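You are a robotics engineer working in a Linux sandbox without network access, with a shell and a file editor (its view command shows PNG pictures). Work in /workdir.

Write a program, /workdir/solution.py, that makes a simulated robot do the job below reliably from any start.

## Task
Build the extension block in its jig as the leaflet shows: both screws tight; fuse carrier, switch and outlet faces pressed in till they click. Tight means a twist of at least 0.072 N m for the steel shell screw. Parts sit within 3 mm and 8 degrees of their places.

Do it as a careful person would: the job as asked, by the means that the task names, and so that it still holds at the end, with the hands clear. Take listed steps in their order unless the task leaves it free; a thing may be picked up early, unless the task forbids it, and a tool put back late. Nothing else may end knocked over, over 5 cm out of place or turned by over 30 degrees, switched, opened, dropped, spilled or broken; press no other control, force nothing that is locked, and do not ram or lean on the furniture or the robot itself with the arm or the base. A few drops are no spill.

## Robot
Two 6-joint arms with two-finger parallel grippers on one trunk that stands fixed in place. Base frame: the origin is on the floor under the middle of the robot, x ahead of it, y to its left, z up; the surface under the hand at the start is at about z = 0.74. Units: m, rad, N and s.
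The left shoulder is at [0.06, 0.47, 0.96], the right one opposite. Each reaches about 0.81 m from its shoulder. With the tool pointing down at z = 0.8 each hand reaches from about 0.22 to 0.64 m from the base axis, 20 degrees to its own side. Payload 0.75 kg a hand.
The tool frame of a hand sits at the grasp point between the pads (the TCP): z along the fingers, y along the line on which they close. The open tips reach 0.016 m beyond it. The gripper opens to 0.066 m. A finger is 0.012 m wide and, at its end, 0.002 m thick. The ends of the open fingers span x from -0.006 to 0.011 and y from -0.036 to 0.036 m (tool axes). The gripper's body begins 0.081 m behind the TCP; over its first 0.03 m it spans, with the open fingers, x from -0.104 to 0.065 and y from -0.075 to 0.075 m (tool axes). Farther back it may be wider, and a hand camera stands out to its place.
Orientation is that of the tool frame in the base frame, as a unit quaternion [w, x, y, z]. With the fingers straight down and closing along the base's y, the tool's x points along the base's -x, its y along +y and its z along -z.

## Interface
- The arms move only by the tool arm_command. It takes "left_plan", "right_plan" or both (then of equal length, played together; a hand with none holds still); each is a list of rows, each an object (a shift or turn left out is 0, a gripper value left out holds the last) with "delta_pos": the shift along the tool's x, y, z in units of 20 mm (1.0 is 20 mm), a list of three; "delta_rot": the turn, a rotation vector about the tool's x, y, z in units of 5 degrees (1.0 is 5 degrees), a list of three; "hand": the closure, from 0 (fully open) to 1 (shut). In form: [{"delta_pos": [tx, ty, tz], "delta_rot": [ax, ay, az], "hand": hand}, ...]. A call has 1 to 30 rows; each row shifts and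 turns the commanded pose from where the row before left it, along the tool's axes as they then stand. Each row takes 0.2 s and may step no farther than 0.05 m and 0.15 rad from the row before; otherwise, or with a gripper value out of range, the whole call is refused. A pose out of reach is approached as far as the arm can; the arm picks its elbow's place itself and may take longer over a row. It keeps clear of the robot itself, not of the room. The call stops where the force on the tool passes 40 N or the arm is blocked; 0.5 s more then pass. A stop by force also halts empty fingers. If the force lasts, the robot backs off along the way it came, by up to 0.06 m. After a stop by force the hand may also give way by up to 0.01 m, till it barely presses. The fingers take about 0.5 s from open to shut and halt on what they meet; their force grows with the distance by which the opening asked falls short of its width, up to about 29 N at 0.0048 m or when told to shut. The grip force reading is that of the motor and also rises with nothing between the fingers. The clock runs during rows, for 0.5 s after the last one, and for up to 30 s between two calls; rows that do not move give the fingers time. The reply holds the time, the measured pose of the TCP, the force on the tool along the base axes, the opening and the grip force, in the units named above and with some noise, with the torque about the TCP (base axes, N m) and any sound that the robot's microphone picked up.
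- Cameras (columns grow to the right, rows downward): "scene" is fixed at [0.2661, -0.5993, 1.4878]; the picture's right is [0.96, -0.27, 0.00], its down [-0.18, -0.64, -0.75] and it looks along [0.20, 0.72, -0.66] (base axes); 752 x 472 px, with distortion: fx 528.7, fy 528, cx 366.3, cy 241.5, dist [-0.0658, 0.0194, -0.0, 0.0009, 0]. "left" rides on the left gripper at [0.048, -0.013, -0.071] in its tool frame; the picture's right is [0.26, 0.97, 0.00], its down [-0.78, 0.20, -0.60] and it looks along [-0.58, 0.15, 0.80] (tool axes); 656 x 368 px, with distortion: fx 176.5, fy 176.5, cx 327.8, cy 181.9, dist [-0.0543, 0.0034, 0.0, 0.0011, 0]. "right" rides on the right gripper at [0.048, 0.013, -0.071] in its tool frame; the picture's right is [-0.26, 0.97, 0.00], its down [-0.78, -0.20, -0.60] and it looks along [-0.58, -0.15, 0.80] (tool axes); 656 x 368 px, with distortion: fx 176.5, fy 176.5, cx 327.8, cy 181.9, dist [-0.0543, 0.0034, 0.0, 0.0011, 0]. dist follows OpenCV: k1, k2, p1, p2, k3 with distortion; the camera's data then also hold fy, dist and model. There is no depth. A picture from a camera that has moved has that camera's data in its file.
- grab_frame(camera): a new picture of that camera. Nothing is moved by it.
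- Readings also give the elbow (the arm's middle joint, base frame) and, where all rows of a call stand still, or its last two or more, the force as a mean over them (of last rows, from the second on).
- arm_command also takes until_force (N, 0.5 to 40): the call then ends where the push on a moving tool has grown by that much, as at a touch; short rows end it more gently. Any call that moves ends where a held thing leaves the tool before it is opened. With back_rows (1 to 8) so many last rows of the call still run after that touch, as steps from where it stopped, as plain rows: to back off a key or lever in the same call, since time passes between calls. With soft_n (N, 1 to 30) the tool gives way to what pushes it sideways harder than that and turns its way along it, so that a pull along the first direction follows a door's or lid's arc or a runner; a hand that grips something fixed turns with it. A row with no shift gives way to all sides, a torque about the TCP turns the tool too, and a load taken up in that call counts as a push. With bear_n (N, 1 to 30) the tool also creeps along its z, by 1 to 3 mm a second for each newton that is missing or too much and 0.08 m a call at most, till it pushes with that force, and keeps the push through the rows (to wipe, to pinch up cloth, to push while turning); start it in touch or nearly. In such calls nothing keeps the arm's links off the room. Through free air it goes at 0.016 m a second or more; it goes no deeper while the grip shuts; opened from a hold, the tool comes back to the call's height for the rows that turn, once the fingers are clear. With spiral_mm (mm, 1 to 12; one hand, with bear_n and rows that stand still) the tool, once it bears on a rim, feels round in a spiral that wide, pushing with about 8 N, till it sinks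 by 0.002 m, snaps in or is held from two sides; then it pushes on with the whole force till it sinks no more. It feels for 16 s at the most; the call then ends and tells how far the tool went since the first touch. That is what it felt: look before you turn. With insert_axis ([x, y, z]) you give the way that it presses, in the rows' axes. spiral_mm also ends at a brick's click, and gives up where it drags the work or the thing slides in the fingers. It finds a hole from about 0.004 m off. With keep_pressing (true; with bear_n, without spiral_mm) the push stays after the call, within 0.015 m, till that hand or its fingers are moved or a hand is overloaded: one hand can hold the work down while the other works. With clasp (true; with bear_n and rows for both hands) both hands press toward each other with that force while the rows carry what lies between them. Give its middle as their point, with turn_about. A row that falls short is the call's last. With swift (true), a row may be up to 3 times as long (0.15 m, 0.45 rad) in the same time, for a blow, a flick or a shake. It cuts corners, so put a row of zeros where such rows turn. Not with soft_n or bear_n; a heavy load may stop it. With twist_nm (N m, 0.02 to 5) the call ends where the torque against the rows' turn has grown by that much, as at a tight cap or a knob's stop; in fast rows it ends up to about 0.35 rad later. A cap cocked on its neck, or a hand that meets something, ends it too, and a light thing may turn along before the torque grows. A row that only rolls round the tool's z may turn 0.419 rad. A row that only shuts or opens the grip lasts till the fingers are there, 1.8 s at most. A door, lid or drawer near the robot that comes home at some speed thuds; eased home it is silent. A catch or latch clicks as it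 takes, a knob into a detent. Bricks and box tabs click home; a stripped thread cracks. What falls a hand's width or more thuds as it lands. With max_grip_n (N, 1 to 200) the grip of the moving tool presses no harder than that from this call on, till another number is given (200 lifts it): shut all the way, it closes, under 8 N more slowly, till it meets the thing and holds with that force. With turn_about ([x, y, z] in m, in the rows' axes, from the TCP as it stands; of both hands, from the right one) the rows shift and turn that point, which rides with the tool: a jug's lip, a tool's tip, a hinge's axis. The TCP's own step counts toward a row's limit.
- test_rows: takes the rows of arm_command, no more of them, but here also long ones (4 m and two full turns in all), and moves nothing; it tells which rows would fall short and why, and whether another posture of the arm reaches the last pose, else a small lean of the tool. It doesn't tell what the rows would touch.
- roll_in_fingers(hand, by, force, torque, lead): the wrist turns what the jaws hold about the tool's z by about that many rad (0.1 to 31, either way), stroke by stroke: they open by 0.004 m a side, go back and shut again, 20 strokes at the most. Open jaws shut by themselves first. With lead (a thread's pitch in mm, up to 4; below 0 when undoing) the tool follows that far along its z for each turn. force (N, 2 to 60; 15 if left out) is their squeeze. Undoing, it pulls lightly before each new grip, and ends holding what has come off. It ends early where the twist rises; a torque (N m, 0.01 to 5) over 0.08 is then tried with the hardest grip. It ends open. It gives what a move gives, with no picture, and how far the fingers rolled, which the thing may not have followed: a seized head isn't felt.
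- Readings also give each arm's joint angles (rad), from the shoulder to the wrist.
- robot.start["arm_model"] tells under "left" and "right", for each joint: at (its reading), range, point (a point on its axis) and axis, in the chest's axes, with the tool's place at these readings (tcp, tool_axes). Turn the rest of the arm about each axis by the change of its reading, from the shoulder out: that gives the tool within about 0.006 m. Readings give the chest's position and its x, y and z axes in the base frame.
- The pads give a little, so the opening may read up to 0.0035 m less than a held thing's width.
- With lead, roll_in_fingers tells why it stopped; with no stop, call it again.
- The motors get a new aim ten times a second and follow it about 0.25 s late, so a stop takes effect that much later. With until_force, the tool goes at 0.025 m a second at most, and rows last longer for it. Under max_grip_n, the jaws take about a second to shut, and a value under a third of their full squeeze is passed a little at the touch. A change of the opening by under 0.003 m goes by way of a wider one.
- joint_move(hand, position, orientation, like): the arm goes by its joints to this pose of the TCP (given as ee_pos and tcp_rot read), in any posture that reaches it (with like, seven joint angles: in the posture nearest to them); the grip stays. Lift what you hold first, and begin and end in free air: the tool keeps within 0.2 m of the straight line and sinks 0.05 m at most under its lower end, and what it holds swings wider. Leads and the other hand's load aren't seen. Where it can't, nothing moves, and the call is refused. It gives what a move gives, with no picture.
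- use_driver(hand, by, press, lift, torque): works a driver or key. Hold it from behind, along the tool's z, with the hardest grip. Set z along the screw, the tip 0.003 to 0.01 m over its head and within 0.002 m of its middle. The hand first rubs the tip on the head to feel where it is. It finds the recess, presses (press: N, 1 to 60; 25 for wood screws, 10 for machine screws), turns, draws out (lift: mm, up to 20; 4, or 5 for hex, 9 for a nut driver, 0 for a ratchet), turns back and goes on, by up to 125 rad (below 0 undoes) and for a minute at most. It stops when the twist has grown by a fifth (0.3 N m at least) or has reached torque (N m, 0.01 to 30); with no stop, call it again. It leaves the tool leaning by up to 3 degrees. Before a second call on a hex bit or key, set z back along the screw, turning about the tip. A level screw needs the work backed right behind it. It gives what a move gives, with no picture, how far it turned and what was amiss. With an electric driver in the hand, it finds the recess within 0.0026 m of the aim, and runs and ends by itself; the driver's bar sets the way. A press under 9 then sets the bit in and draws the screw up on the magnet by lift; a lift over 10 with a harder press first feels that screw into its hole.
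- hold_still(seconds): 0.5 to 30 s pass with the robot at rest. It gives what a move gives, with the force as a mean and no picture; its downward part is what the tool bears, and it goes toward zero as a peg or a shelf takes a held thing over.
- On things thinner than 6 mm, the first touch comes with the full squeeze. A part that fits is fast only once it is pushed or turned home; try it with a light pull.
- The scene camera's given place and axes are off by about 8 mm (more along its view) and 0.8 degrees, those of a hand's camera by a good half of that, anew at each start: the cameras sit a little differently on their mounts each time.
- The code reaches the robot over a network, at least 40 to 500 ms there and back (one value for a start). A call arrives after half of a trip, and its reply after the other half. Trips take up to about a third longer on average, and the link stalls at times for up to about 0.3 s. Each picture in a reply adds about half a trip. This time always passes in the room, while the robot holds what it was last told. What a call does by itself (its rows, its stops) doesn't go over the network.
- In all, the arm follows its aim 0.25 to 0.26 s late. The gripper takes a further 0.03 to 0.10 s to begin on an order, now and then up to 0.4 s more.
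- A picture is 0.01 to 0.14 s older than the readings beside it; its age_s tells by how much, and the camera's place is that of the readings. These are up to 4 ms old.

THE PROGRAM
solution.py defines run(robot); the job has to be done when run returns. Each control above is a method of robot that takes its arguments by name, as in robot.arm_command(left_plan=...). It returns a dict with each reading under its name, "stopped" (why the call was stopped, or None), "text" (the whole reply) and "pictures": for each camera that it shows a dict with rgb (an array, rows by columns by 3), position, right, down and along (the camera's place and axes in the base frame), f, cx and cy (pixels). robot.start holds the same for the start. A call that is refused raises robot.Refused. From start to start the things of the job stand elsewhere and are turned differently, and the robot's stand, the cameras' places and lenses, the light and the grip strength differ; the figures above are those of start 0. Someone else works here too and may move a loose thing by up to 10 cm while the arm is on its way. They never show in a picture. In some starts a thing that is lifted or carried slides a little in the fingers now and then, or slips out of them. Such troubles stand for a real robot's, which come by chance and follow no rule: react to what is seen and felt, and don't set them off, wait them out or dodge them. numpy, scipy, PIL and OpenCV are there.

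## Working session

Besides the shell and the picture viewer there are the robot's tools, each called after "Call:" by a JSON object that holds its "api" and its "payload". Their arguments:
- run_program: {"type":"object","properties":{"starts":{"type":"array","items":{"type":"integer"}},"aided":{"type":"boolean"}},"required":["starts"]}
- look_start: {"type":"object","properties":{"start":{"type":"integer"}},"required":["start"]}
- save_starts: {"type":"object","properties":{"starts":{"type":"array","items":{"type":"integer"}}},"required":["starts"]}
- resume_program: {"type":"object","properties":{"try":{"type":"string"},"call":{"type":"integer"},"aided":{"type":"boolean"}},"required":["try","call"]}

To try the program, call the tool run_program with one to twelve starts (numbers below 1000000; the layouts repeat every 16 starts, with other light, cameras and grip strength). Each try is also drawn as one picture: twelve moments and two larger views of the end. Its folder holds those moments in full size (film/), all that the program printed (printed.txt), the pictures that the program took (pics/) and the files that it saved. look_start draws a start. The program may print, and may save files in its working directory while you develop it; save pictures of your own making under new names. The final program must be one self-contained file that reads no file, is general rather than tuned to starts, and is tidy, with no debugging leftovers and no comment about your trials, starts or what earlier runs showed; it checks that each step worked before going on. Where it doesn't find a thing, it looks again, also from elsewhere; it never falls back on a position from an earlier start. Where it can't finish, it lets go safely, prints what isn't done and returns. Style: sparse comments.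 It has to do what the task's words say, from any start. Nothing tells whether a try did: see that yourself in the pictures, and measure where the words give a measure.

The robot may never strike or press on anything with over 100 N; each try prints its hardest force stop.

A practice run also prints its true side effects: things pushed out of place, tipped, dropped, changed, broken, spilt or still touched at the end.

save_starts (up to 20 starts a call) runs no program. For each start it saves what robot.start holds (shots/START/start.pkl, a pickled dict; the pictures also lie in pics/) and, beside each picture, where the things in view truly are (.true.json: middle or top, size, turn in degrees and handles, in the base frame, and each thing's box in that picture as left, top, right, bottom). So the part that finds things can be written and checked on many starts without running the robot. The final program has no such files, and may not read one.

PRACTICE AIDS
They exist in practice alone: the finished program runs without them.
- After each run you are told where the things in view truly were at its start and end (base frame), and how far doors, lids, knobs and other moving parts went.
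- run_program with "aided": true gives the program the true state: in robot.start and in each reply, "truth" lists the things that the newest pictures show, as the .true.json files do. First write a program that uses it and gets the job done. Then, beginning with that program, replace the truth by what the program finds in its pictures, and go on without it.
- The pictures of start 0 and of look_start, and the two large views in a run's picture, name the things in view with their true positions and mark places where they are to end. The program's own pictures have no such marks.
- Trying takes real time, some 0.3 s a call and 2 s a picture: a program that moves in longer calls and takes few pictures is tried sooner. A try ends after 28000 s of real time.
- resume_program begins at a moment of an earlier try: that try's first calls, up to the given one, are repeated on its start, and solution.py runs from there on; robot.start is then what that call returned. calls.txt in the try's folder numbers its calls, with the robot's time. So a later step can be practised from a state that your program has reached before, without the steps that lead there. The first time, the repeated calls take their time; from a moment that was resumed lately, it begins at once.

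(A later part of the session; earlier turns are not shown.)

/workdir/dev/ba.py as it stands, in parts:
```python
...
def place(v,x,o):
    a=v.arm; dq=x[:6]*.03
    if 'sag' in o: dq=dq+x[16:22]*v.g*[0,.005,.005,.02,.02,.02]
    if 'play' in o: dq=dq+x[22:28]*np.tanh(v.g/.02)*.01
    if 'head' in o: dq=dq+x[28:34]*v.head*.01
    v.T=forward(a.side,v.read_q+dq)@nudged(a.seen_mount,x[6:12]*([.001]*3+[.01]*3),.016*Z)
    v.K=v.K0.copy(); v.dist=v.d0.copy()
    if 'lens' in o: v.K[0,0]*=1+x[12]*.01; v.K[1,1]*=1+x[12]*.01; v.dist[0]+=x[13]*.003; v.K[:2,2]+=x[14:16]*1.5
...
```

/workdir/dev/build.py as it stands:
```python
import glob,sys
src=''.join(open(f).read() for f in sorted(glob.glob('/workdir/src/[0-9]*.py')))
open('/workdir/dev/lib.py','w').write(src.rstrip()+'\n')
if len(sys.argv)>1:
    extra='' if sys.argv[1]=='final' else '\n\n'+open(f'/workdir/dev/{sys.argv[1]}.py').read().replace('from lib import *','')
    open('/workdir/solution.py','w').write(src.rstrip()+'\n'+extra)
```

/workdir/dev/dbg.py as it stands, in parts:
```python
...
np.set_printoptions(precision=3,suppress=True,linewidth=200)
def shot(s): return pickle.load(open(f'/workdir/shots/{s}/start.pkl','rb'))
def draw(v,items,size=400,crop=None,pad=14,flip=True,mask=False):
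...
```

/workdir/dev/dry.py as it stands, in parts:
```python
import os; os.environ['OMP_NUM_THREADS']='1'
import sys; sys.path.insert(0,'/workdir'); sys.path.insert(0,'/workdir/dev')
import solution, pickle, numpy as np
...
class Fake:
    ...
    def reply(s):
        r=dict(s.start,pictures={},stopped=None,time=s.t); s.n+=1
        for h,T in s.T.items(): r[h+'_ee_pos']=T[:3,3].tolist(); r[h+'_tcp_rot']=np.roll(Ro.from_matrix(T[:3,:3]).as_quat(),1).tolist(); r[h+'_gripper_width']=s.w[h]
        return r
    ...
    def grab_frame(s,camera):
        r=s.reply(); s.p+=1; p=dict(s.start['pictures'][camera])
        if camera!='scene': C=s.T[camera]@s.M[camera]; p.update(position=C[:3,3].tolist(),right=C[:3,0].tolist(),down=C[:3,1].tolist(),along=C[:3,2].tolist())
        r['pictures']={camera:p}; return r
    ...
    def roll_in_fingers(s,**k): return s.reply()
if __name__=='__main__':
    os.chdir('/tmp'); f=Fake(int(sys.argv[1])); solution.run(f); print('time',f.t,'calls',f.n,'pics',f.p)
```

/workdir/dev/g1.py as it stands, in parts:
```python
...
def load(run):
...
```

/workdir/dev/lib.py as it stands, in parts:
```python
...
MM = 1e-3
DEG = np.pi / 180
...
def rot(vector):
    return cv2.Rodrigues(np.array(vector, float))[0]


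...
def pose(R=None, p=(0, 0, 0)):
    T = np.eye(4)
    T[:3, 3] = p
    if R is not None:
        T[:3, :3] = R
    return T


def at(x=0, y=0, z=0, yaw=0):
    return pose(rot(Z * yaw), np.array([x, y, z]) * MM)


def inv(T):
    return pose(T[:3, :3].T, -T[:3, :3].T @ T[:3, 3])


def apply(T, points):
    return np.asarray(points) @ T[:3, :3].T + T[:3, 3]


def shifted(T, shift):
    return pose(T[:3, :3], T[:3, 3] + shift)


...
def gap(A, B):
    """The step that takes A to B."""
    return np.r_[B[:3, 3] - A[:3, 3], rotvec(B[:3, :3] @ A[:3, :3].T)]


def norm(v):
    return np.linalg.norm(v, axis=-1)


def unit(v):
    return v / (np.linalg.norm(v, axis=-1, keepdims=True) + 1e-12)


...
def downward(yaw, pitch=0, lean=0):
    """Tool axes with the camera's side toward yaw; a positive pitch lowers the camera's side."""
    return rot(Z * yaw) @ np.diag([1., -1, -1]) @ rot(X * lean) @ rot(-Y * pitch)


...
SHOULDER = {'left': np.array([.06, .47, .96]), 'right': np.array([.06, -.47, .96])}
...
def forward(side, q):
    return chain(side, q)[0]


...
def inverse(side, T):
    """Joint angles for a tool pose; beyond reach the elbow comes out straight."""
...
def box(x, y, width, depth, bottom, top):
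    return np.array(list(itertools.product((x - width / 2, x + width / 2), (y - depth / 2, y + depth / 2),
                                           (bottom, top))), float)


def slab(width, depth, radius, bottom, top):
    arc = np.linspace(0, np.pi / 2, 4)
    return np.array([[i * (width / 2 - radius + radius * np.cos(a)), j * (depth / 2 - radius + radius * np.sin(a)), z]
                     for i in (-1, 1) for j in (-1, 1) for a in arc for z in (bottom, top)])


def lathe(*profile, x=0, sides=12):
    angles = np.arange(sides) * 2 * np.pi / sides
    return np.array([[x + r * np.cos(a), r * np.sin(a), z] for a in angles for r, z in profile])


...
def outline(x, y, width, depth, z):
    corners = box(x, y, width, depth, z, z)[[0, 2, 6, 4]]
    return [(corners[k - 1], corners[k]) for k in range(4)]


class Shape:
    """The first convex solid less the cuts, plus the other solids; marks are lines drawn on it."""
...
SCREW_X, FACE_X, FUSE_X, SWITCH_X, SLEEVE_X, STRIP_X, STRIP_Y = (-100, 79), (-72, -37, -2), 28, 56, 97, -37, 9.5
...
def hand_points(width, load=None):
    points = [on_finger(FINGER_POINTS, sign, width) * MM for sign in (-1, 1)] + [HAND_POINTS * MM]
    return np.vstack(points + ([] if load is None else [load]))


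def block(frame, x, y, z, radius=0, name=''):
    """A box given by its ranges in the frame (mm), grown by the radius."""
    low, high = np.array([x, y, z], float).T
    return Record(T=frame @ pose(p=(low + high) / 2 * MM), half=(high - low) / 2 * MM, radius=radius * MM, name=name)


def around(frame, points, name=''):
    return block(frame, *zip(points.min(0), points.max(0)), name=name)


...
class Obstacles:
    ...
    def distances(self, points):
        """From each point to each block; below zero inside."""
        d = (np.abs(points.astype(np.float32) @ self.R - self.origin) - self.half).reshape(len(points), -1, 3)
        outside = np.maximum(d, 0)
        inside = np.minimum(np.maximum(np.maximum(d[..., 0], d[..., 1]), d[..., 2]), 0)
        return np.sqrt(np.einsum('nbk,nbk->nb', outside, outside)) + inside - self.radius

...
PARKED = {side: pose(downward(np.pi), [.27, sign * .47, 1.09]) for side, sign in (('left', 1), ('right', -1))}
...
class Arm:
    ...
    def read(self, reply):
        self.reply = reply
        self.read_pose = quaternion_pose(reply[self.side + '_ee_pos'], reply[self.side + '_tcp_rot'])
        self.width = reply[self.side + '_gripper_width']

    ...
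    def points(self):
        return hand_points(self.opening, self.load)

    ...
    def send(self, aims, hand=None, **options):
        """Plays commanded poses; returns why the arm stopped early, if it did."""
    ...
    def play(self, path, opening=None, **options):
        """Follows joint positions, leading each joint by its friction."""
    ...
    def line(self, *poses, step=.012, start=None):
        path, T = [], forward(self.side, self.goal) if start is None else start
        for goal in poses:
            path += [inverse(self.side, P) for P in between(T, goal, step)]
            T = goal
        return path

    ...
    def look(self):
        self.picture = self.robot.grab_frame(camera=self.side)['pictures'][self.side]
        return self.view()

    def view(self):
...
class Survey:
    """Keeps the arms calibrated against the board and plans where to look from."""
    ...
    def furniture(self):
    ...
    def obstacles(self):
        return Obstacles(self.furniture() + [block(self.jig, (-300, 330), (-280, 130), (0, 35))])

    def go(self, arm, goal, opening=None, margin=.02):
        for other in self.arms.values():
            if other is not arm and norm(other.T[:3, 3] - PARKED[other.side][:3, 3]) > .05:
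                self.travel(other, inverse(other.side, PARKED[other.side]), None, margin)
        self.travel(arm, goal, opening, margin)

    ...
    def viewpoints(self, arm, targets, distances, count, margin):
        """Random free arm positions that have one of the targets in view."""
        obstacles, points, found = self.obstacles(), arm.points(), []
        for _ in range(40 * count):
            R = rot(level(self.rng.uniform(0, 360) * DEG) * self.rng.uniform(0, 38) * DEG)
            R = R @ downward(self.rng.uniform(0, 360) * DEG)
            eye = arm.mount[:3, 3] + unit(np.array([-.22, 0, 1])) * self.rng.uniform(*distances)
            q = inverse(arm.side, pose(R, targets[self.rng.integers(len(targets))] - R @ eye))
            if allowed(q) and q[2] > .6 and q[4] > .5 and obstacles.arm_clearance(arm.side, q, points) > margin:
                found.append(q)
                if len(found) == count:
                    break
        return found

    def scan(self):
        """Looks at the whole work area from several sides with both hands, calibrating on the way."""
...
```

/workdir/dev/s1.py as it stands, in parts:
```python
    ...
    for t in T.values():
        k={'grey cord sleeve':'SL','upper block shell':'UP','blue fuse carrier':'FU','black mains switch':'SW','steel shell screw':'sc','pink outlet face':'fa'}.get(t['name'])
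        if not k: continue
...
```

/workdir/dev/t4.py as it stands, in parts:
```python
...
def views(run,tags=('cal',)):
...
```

View /workdir/v/a.png

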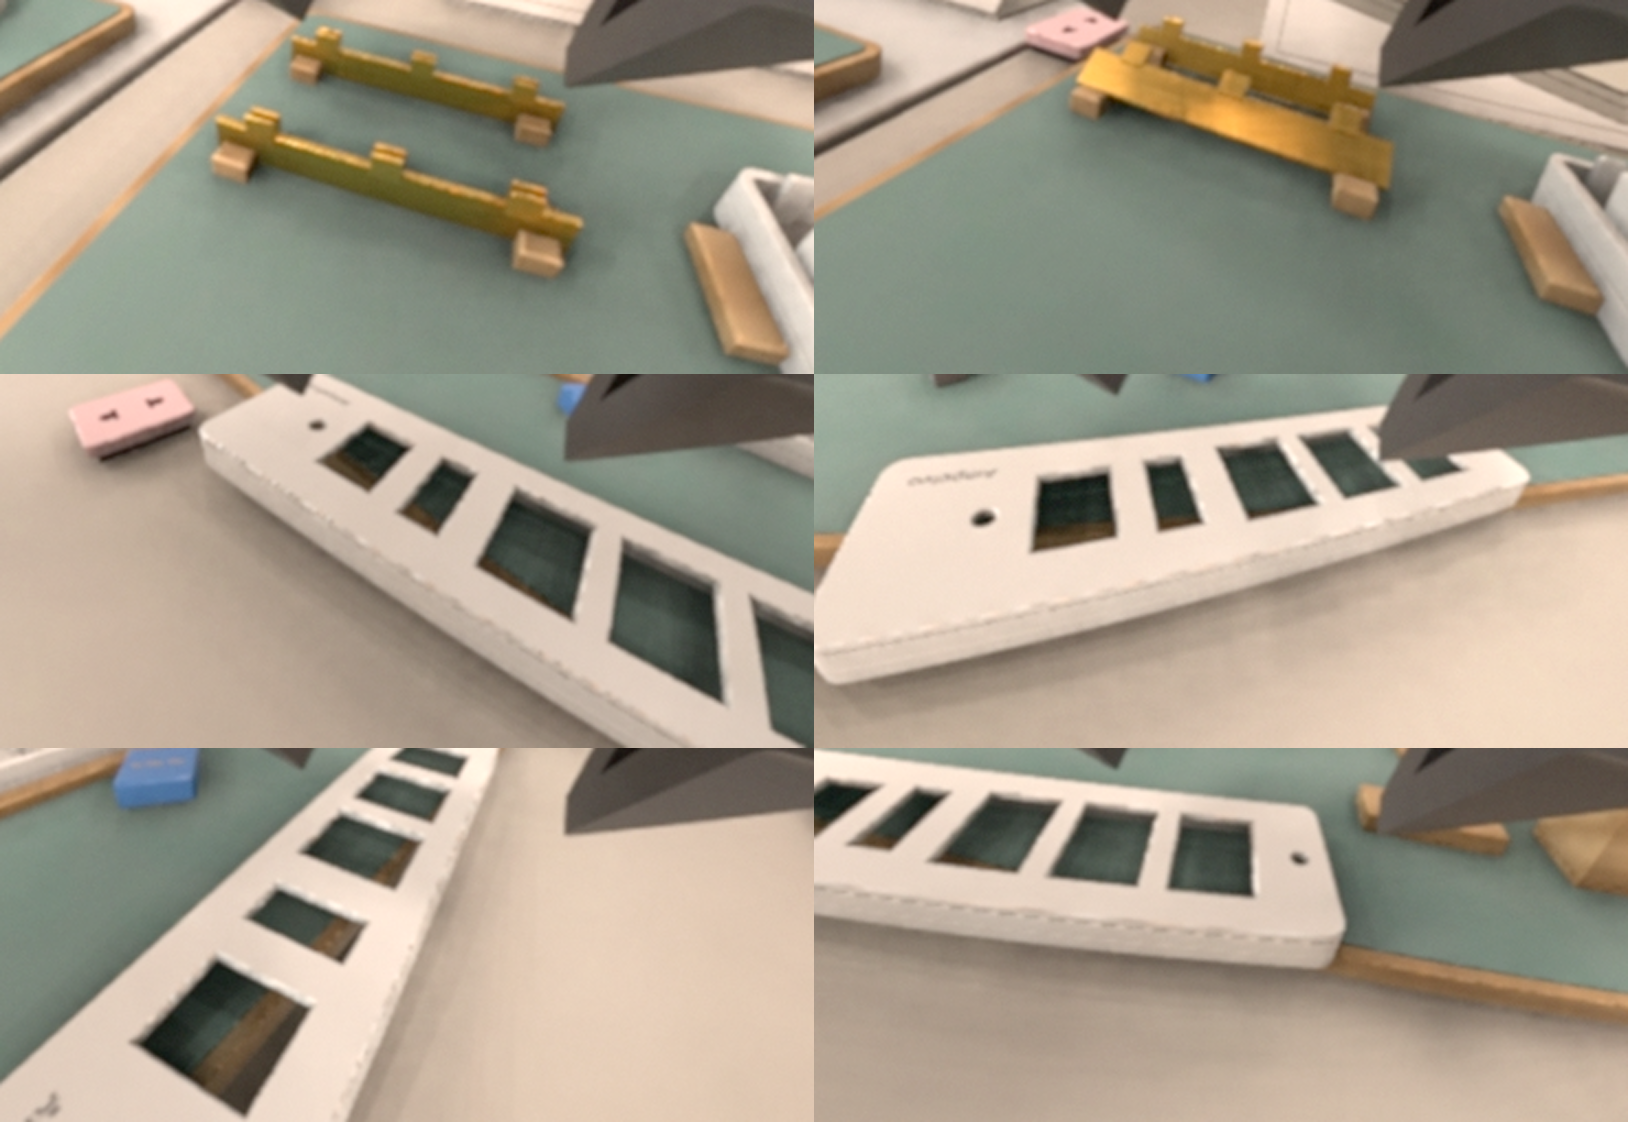

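```bash
cd /workdir/dev; cat > ../src/15_parts.py <<'E'
def along_x(points, z):
    return points[:, [2, 1, 0]] + [0, 0, z]


# Each part's frame: origin under its middle, axes as the jig's when it is in place.
STRIP = Shape([box(0, 0, 96, 2, 0, 13)] + [box(x, 0, 8, 4, 12, 19) for x in (-35, 0, 35)])
FUSE = Shape([box(0, 0, 12, 28, 0, 30)], marks=outline(0, 0, 4, 20, 30))
SWITCH = Shape([box(0, 0, 20, 26, 0, 29), box(0, 0, 15, 21, 29, 32)])
SLEEVE = Shape([box(0, 0, 14, 18, 0, 20), along_x(lathe((6, 7), (4.5, 24)), 13)])
FACE = Shape([slab(31, 39, 3, 7, 12), box(0, 0, 25, 31, 0, 7)])
SCREW = Shape([lathe((4.5, 16), (4.5, 20)), lathe((2, 0), (2, 16))], step=1)
UPPER = Shape([slab(220, 56, 6, 0, 14)],
              [slab(214, 50, 3, 0, 11.4)] + [box(x, 0, 26, 32, 11, 14) for x in FACE_X]
              + [box(FUSE_X, 0, 13, 29, 11, 14), box(SWITCH_X, 0, 21, 27, 11, 14)]
              + [lathe((2.4, 11), (2.4, 14), x=x) for x in SCREW_X], step=2)


E
python3 - <<'E'
p='/workdir/src/50_survey.py'; s=open(p).read()
s=s.replace("eye = arm.mount[:3, 3] + unit(np.array([-.22, 0, 1])) * self.rng.uniform(*distances)","eye = arm.mount[:3, 3] + unit(Z + X * self.rng.uniform(-.3, .1)) * self.rng.uniform(*distances)")
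open(p,'w').write(s)
E
cat > aid.py <<'E'
from lib import *
import sys,time,pickle,traceback; sys.path.insert(0,'/workdir/dev')
np.set_printoptions(precision=3,suppress=True,linewidth=200)
NAMES={'grey cord sleeve':SLEEVE,'upper block shell':UPPER,'brass contact strip':STRIP,'blue fuse carrier':FUSE,'black mains switch':SWITCH,'steel shell screw':SCREW,'pink outlet face':FACE}
def start_id(robot):
    return min(range(16),key=lambda s:norm(np.array(pickle.load(open(f'/workdir/shots/{s}/start.pkl','rb'))['left_ee_pos'])-robot.start['left_ee_pos']))
class Truth:
    def __init__(s,robot): s.r=robot; s.start=robot.start; s.Refused=robot.Refused; s.things=[]; s.add(robot.start)
    def add(s,r):
        new=r.get('truth') or []
        s.things=[t for t in s.things if not any(n['name']==t['name'] and (norm(np.subtract(n['centre'],t['centre']))<.02 or not any(w in t['name'] for w in('face','screw','strip','eye'))) for n in new)]+list(new)
    def __getattr__(s,name):
        def call(**kw):
            r=getattr(s.r,name)(**kw); s.add(r); return r
        return call
    def get(s,name): return [t for t in s.things if name in t['name']]
    def jig(s):
        t=s.get('extension block work board')[0]; return at(t['centre'][0]*1e3,t['centre'][1]*1e3,752,t['yaw']*DEG)@at(0,45)
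    def parts(s,jig):
        G=jig@inv(s.jig()); out=[]
        for t in s.things:
            if t['name'] in NAMES:
                sh=NAMES[t['name']]; mid=(sh.corners.min(0)+sh.corners.max(0))/2
                out.append(Record(name=t['name'],shape=sh,T=G@pose(rot(Z*t['yaw']*DEG),t['centre'])@pose(p=-mid),tilt=t['tilt'],centre=apply(G,t['centre']),truth=t))
        return out
def part_blocks(parts):
    return [around(p.T,p.shape.corners/MM) if p.tilt<10 else block(pose(p=p.centre),(-18,18),(-18,18),(-12,15)) for p in parts]
E
cat > exp2.py <<'E'
from lib import *
import sys; sys.path.insert(0,'/workdir/dev')
exec(open('/workdir/dev/aid.py').read().replace('from lib import *',''))
def run(robot):
    from rec import Rec
    robot=Truth(Rec(robot)); S=Survey(robot); sid=start_id(robot)
    try:
        S.scan(); parts=robot.parts(S.jig)
        extra=part_blocks(parts)+[around(S.jig,box(0,0,220,56,0,27))]
        S.obstacles=lambda:Obstacles(S.furniture()+extra)
        if sid in (1,5,10):
            arm=S.arms['left']; O=S.obstacles()
            for push in {1:(6,12,22),5:(16,28),10:(10,18)}[sid]:
                jig=S.jig@inv(J0)@robot.jig() if 'J0' in dir() else S.jig; J0=J0 if 'J0' in dir() else robot.jig()
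                O=Obstacles(part_blocks(robot.parts(jig))+[around(jig,box(0,0,240,77,0,27))])
                c=[(min(O.distances(apply(T,hand_points(0))).min(),.015)-abs(x)*1e-4,T) for x in range(-60,61,10) for y in range(-150,-55,10) for T in [pose(downward(np.pi),apply(jig,[x*MM,y*MM,.016]))] if inverse('left',T)[2]>.7]
                T=max(c,key=lambda e:e[0])[1]; print('press at',apply(inv(jig),T[:3,3]),push)
                S.go(arm,inverse('left',shifted(T,Z*.05)),0)
                arm.play(arm.line(shifted(T,Z*-.004),step=.006)); print('down',gap(T,arm.T)*1e3,arm.reply['left_ft_force'])
                arm.send([arm.aim]*8,bear_n=push); print('bear',gap(T,arm.T)*1e3,arm.reply['left_ft_force'],arm.reply['stopped'],arm.reply['text'].split('chest axes')[1][60:])
                a0=arm.aim; way=np.array([-.05,-.04,0])
                arm.send([shifted(a0,way*k/16) for k in range(1,17)],bear_n=push); print('drag',gap(T,arm.T)*1e3,arm.reply['left_ft_force'],arm.reply['stopped'],arm.reply['text'].split('chest axes')[1][60:])
                arm.send([arm.aim]*4); print('rest',gap(T,arm.T)*1e3,arm.reply['left_ft_force'])
                arm.send([shifted(arm.aim,Z*.01*k) for k in range(1,9)]+[shifted(arm.aim,Z*.08)]*3); print('up',gap(T,arm.T)*1e3,'aim err',gap(arm.aim,arm.read_pose)*1e3)
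                arm.aim,arm.goal=arm.read_pose,arm.q
                robot.grab_frame(camera='scene'); print(robot.get('extension block work board'))
            return
        want={0:('fuse','upper','strip','switch'),2:('sleeve','face','switch','screw'),3:('fuse','face','upper'),9:('screw','switch','fuse','upper'),11:('sleeve','face','strip')}[sid]
        for side in SHOULDER:
          arm=S.arms[side]
          for w in want:
            for p in sorted([p for p in parts if w in p.name],key=lambda p:p.centre[0])[:2 if w=='screw' else 1]:
                if (p.centre[1]>0)!=(side=='left'): continue
                tg=apply(p.T,[[x,0,.01] for x in(-.08,0,.08)]) if w=='upper' else p.centre[None]
                opts=S.viewpoints(arm,tg,(.095,.125),60,.018); chosen=[]
                if not opts: continue
                eye=np.array([(forward(side,q)@arm.mount)[:3,3] for q in opts]); d=unit(eye-p.centre)
                for k in range(7 if w=='upper' else 5):
                    chosen.append(int(np.argmin(d[:,2])) if not chosen else int(np.argmax(np.min([norm(d-d[c]) for c in chosen],0))))
                for k in sorted(chosen,key=lambda k:opts[k][5]):
                    try: S.go(arm,opts[k])
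                    except Trouble as e: print(e); continue
                    arm.play([opts[k]]*2); v=arm.look(); v.tag=p.name; S.views.append(v); print(p.name,len(S.views)-1,'err',(gap(forward(side,opts[k]),v.tool)*1e3).round(1),((v.read_q+arm.offset-opts[k])*1e3).round(0),arm.heading)
        S.parts=parts; del S.obstacles
        for v in S.views: v.cache={}
    except Exception: traceback.print_exc(file=sys.stdout)
E
python3 - <<'E'
import pickle
d=pickle.load(open('/workdir/shots/1/start.pkl','rb')); print(d.keys())
E
ls ../shots/1 ../shots/1/pics; head -c 600 ../shots/1/pics/*scene.true.json
```

```text
dict_keys(['stopped', 'text', 'time', 'left_ee_pos', 'left_tcp_rot', 'left_ft_force', 'left_torque', 'left_gripper_width', 'left_grip_force', 'left_joint angles', 'left_elbow', 'right_ee_pos', 'right_tcp_rot', 'right_ft_force', 'right_torque', 'right_gripper_width', 'right_grip_force', 'right_joint angles', 'right_elbow', 'chest position', 'chest axes', 'pictures', 'arm_model'])
../shots/1:
pics
start.pkl

../shots/1/pics:
000_left.json
000_left.png
000_left.true.json
000_right.json
000_right.png
000_right.true.json
000_scene.json
000_scene.png
000_scene.true.json
{"time_s": 0.0, "things": [{"name": "grey cord sleeve", "centre": [0.612, -0.182, 0.762], "size": [0.031, 0.018, 0.02], "yaw": 162.0, "tilt": 0, "foot_top_z": [0.752, 0.772], "box": [376, 205, 385, 218]}, {"name": "upper block shell", "centre": [0.443, 0.045, 0.759], "size": [0.22, 0.056, 0.014], "yaw": -90.0, "tilt": 0, "foot_top_z": [0.752, 0.766], "box": [310, 271, 396, 339]}, {"name": "brass contact strip", "centre": [0.59, 0.25, 0.761], "size": [0.096, 0.004, 0.019], "yaw": -90.0, "tilt": 0, "foot_top_z": [0.752, 0.771], "box": [228, 297, 263, 322]}, {"name": "brass contact strip", "centr
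```

```bash
cd /workdir/dev; python3 - <<'E'
s=open('dry.py').read()
s=s.replace("        s.T={h:","        import json; s.start['truth']=list({(t['name'],tuple(t['centre'])):t for c in('scene','left','right') for t in json.load(open(f'/workdir/shots/{n}/pics/000_{c}.true.json'))['things']}.values())\n        s.T={h:")
s=s.replace("if __name__=='__main__':\n","""def fake_scan(S):
    t=[t for t in S.arms['left'].robot.start['truth'] if t['name']=='extension block work board'][0]
    S.jig=S.home=at(t['centre'][0]*1e3,t['centre'][1]*1e3,752,t['yaw']*DEG)@at(0,45)
    for a in S.arms.values(): a.view(); S.go(a,inverse(a.side,PARKED[a.side]))
if __name__=='__main__':
    Survey.scan=fake_scan
""")
open('dry.py','w').write(s)
E
python3 build.py exp2; python3 dry.py 1 | cut -c1-200; python3 dry.py 9 | cut -c1-150 | tail -22
```

```text
Traceback (most recent call last):
  File "/workdir/solution.py", line 881, in run
    S.scan(); parts=robot.parts(S.jig)
    ~~~~~~^^
  File "/workdir/dev/dry.py", line 31, in fake_scan
    t=[t for t in S.arms['left'].robot.start['truth'] if t['name']=='extension block work board'][0]
      ~~~~~~~~~~~~~~~~~~~~~~~~~~~~~~~~~~~~~~~~~~~~~~~~~~~~~~~~~~~~~~~~~~~~~~~~~~~~~~~~~~~~~~~~~~~^^^
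IndexError: list index out of range
time 0 calls 0 pics 0
upper block shell 6 err [-3.9  0.  -3.8  2.3  4.2 -7.6] [-5. -0. 13.  3. -9. -5.] [-1.  1.  1.  1. -1. -1.]
upper block shell 7 err [-0.8  3.9 -3.3  2.2  3.   5.4] [ 5.  0. 13.  3. -9. -5.] [ 1.  1.  1.  1. -1. -1.]
upper block shell 8 err [-2.3 -2.8  0.5 -4.5 -0.9 -8.7] [-5.  0. -1. -4. -3.  5.] [-1.  1. -1. -1.  1.  1.]
upper block shell 9 err [-1.7 -2.8  0.5 -3.2  0.7  1.8] [-5.  0. -1. -4. -3. -5.] [-1.  1. -1. -1.  1. -1.]
upper block shell 10 err [  2.3   1.7   8.6  -8.3 -19.2   8. ] [  5. -25.  13.  -4.  -9.   5.] [ 1. -1.  1. -1. -1.  1.]
upper block shell 11 err [ -0.8  -1.7   0.1  -1.1  -6.1 -10.2] [-5.  0. -1.  3. -3.  5.] [-1.  1. -1.  1.  1.  1.]
steel shell screw 12 err [-3.2  1.9 -3.7  1.   5.2  8.6] [ 5. -0. 13.  4. -9. -5.] [ 1.  1.  1.  1. -1. -1.]
steel shell screw 13 err [-3.2  1.9 -3.7  1.   5.2  8.6] [ 5. -0. 13.  4. -9. -5.] [ 1.  1.  1.  1. -1. -1.]
steel shell screw 14 err [-3.2  1.9 -3.7  1.   5.2  8.6] [ 5. -0. 13.  4. -9. -5.] [ 1.  1.  1.  1. -1. -1.]
steel shell screw 15 err [-3.2  1.9 -3.7  1.   5.2  8.6] [ 5. -0. 13.  4. -9. -5.] [ 1.  1.  1.  1. -1. -1.]
steel shell screw 16 err [-3.2  1.9 -3.7  1.   5.2  8.6] [ 5. -0. 13.  4. -9. -5.] [ 1.  1.  1.  1. -1. -1.]
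steel shell screw 17 err [-3.2  2.1 -3.9  0.   4.4  8.1] [ 5. -0. 13.  4. -9. -5.] [ 1.  1.  1.  1. -1. -1.]
steel shell screw 18 err [  2.7  -2.3  12.7  12.3 -16.7 -14. ] [ -5. -27.  13.   4.  -9.   5.] [-1. -1.  1.  1. -1.  1.]
steel shell screw 19 err [-3.3  1.1 -3.8 -2.1  2.8  3.4] [ 5. -0. 13. -3. -9.  5.] [ 1.  1.  1. -1. -1.  1.]
steel shell screw 20 err [-2.5  1.1 -3.6 -3.1  1.1  5. ] [ 5. -0. 13. -4. -9.  5.] [ 1.  1.  1. -1. -1.  1.]
steel shell screw 21 err [  1.8  -1.3   0.3   5.1  -1.5 -10.1] [-5. -0. -1.  3. -3.  5.] [-1.  1. -1.  1.  1.  1.]
blue fuse carrier 22 err [-3.7  0.3 -3.4 -0.1  6.1  8.1] [ 5. -0. 13.  3. -9. -5.] [ 1.  1.  1.  1. -1. -1.]
blue fuse carrier 23 err [  2.5  -0.3  10.8  17.1 -13.6 -12.7] [ -5. -27.  13.   4.  -9.   5.] [-1. -1.  1.  1. -1.  1.]
blue fuse carrier 24 err [-3.  -0.2 -3.7 -3.9  0.7  2.3] [ 5. -0. 13. -3. -9.  5.] [ 1.  1.  1. -1. -1.  1.]
blue fuse carrier 25 err [-1.9  2.4  9.5 18.7 -9.5  7. ] [  5. -25.  13.  -4.  -9.   5.] [ 1. -1.  1. -1. -1.  1.]
blue fuse carrier 26 err [-2.   2.5 -0.2  6.2 -1.   0.2] [ 5. -0. -1.  3. -3.  5.] [ 1.  1. -1.  1.  1.  1.]
time 129.20000000000095 calls 87 pics 27
```

```bash
cd /workdir/dev; python3 dry.py 5 | cut -c1-200; python3 dry.py 10 | cut -c1-200 | tail -3
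```

```text
press at [ 0.    -0.15   0.016] 16
down [-3.529  0.422 -7.494  3.135  2.484  0.4  ] [0.0, 0.3, -0.4]
bear [-3.529  0.422 -7.494  3.135  2.484  0.4  ] [0.0, 0.3, -0.4] None 
drag [-53.529 -39.578  -7.494   3.135   2.484   0.4  ] [0.0, 0.3, -0.4] None 
rest [-53.529 -39.578  -7.494   3.135   2.484   0.4  ] [0.0, 0.3, -0.4]
up [-53.529 -39.578  72.506   3.135   2.484   0.4  ] aim err [-0.  0. -0.  0.  0.  0.]
[{'name': 'extension block work board', 'centre': [0.505, 0.045, 0.775], 'size': [0.536, 0.25, 0.07], 'yaw': -90.0, 'tilt': 0, 'foot_top_z': [0.74, 0.81], 'box': [263, 80, 526, 218]}]
press at [ 0.    -0.15   0.016] 28
down [ 0.363  3.536 -7.494  3.111  2.514 -0.4  ] [0.0, 0.3, -0.4]
bear [ 0.363  3.536 -7.494  3.111  2.514 -0.4  ] [0.0, 0.3, -0.4] None 
drag [-49.637 -36.464  -7.494   3.111   2.514  -0.4  ] [0.0, 0.3, -0.4] None 
rest [-49.637 -36.464  -7.494   3.111   2.514  -0.4  ] [0.0, 0.3, -0.4]
up [-49.637 -36.464  72.506   3.111   2.514  -0.4  ] aim err [ 0.  0. -0.  0.  0.  0.]
[{'name': 'extension block work board', 'centre': [0.505, 0.045, 0.775], 'size': [0.536, 0.25, 0.07], 'yaw': -90.0, 'tilt': 0, 'foot_top_z': [0.74, 0.81], 'box': [263, 80, 526, 218]}]
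time 37.9 calls 17 pics 2
up [-49.575 -36.554  72.423   3.04    2.6    -0.4  ] aim err [ 0.  0. -0.  0.  0.  0.]
[{'name': 'extension block work board', 'centre': [0.505, 0.045, 0.775], 'size': [0.536, 0.25, 0.07], 'yaw': -90.0, 'tilt': 0, 'foot_top_z': [0.74, 0.81], 'box': [299, 88, 539, 206]}]
time 37.699999999999996 calls 17 pics 2
```

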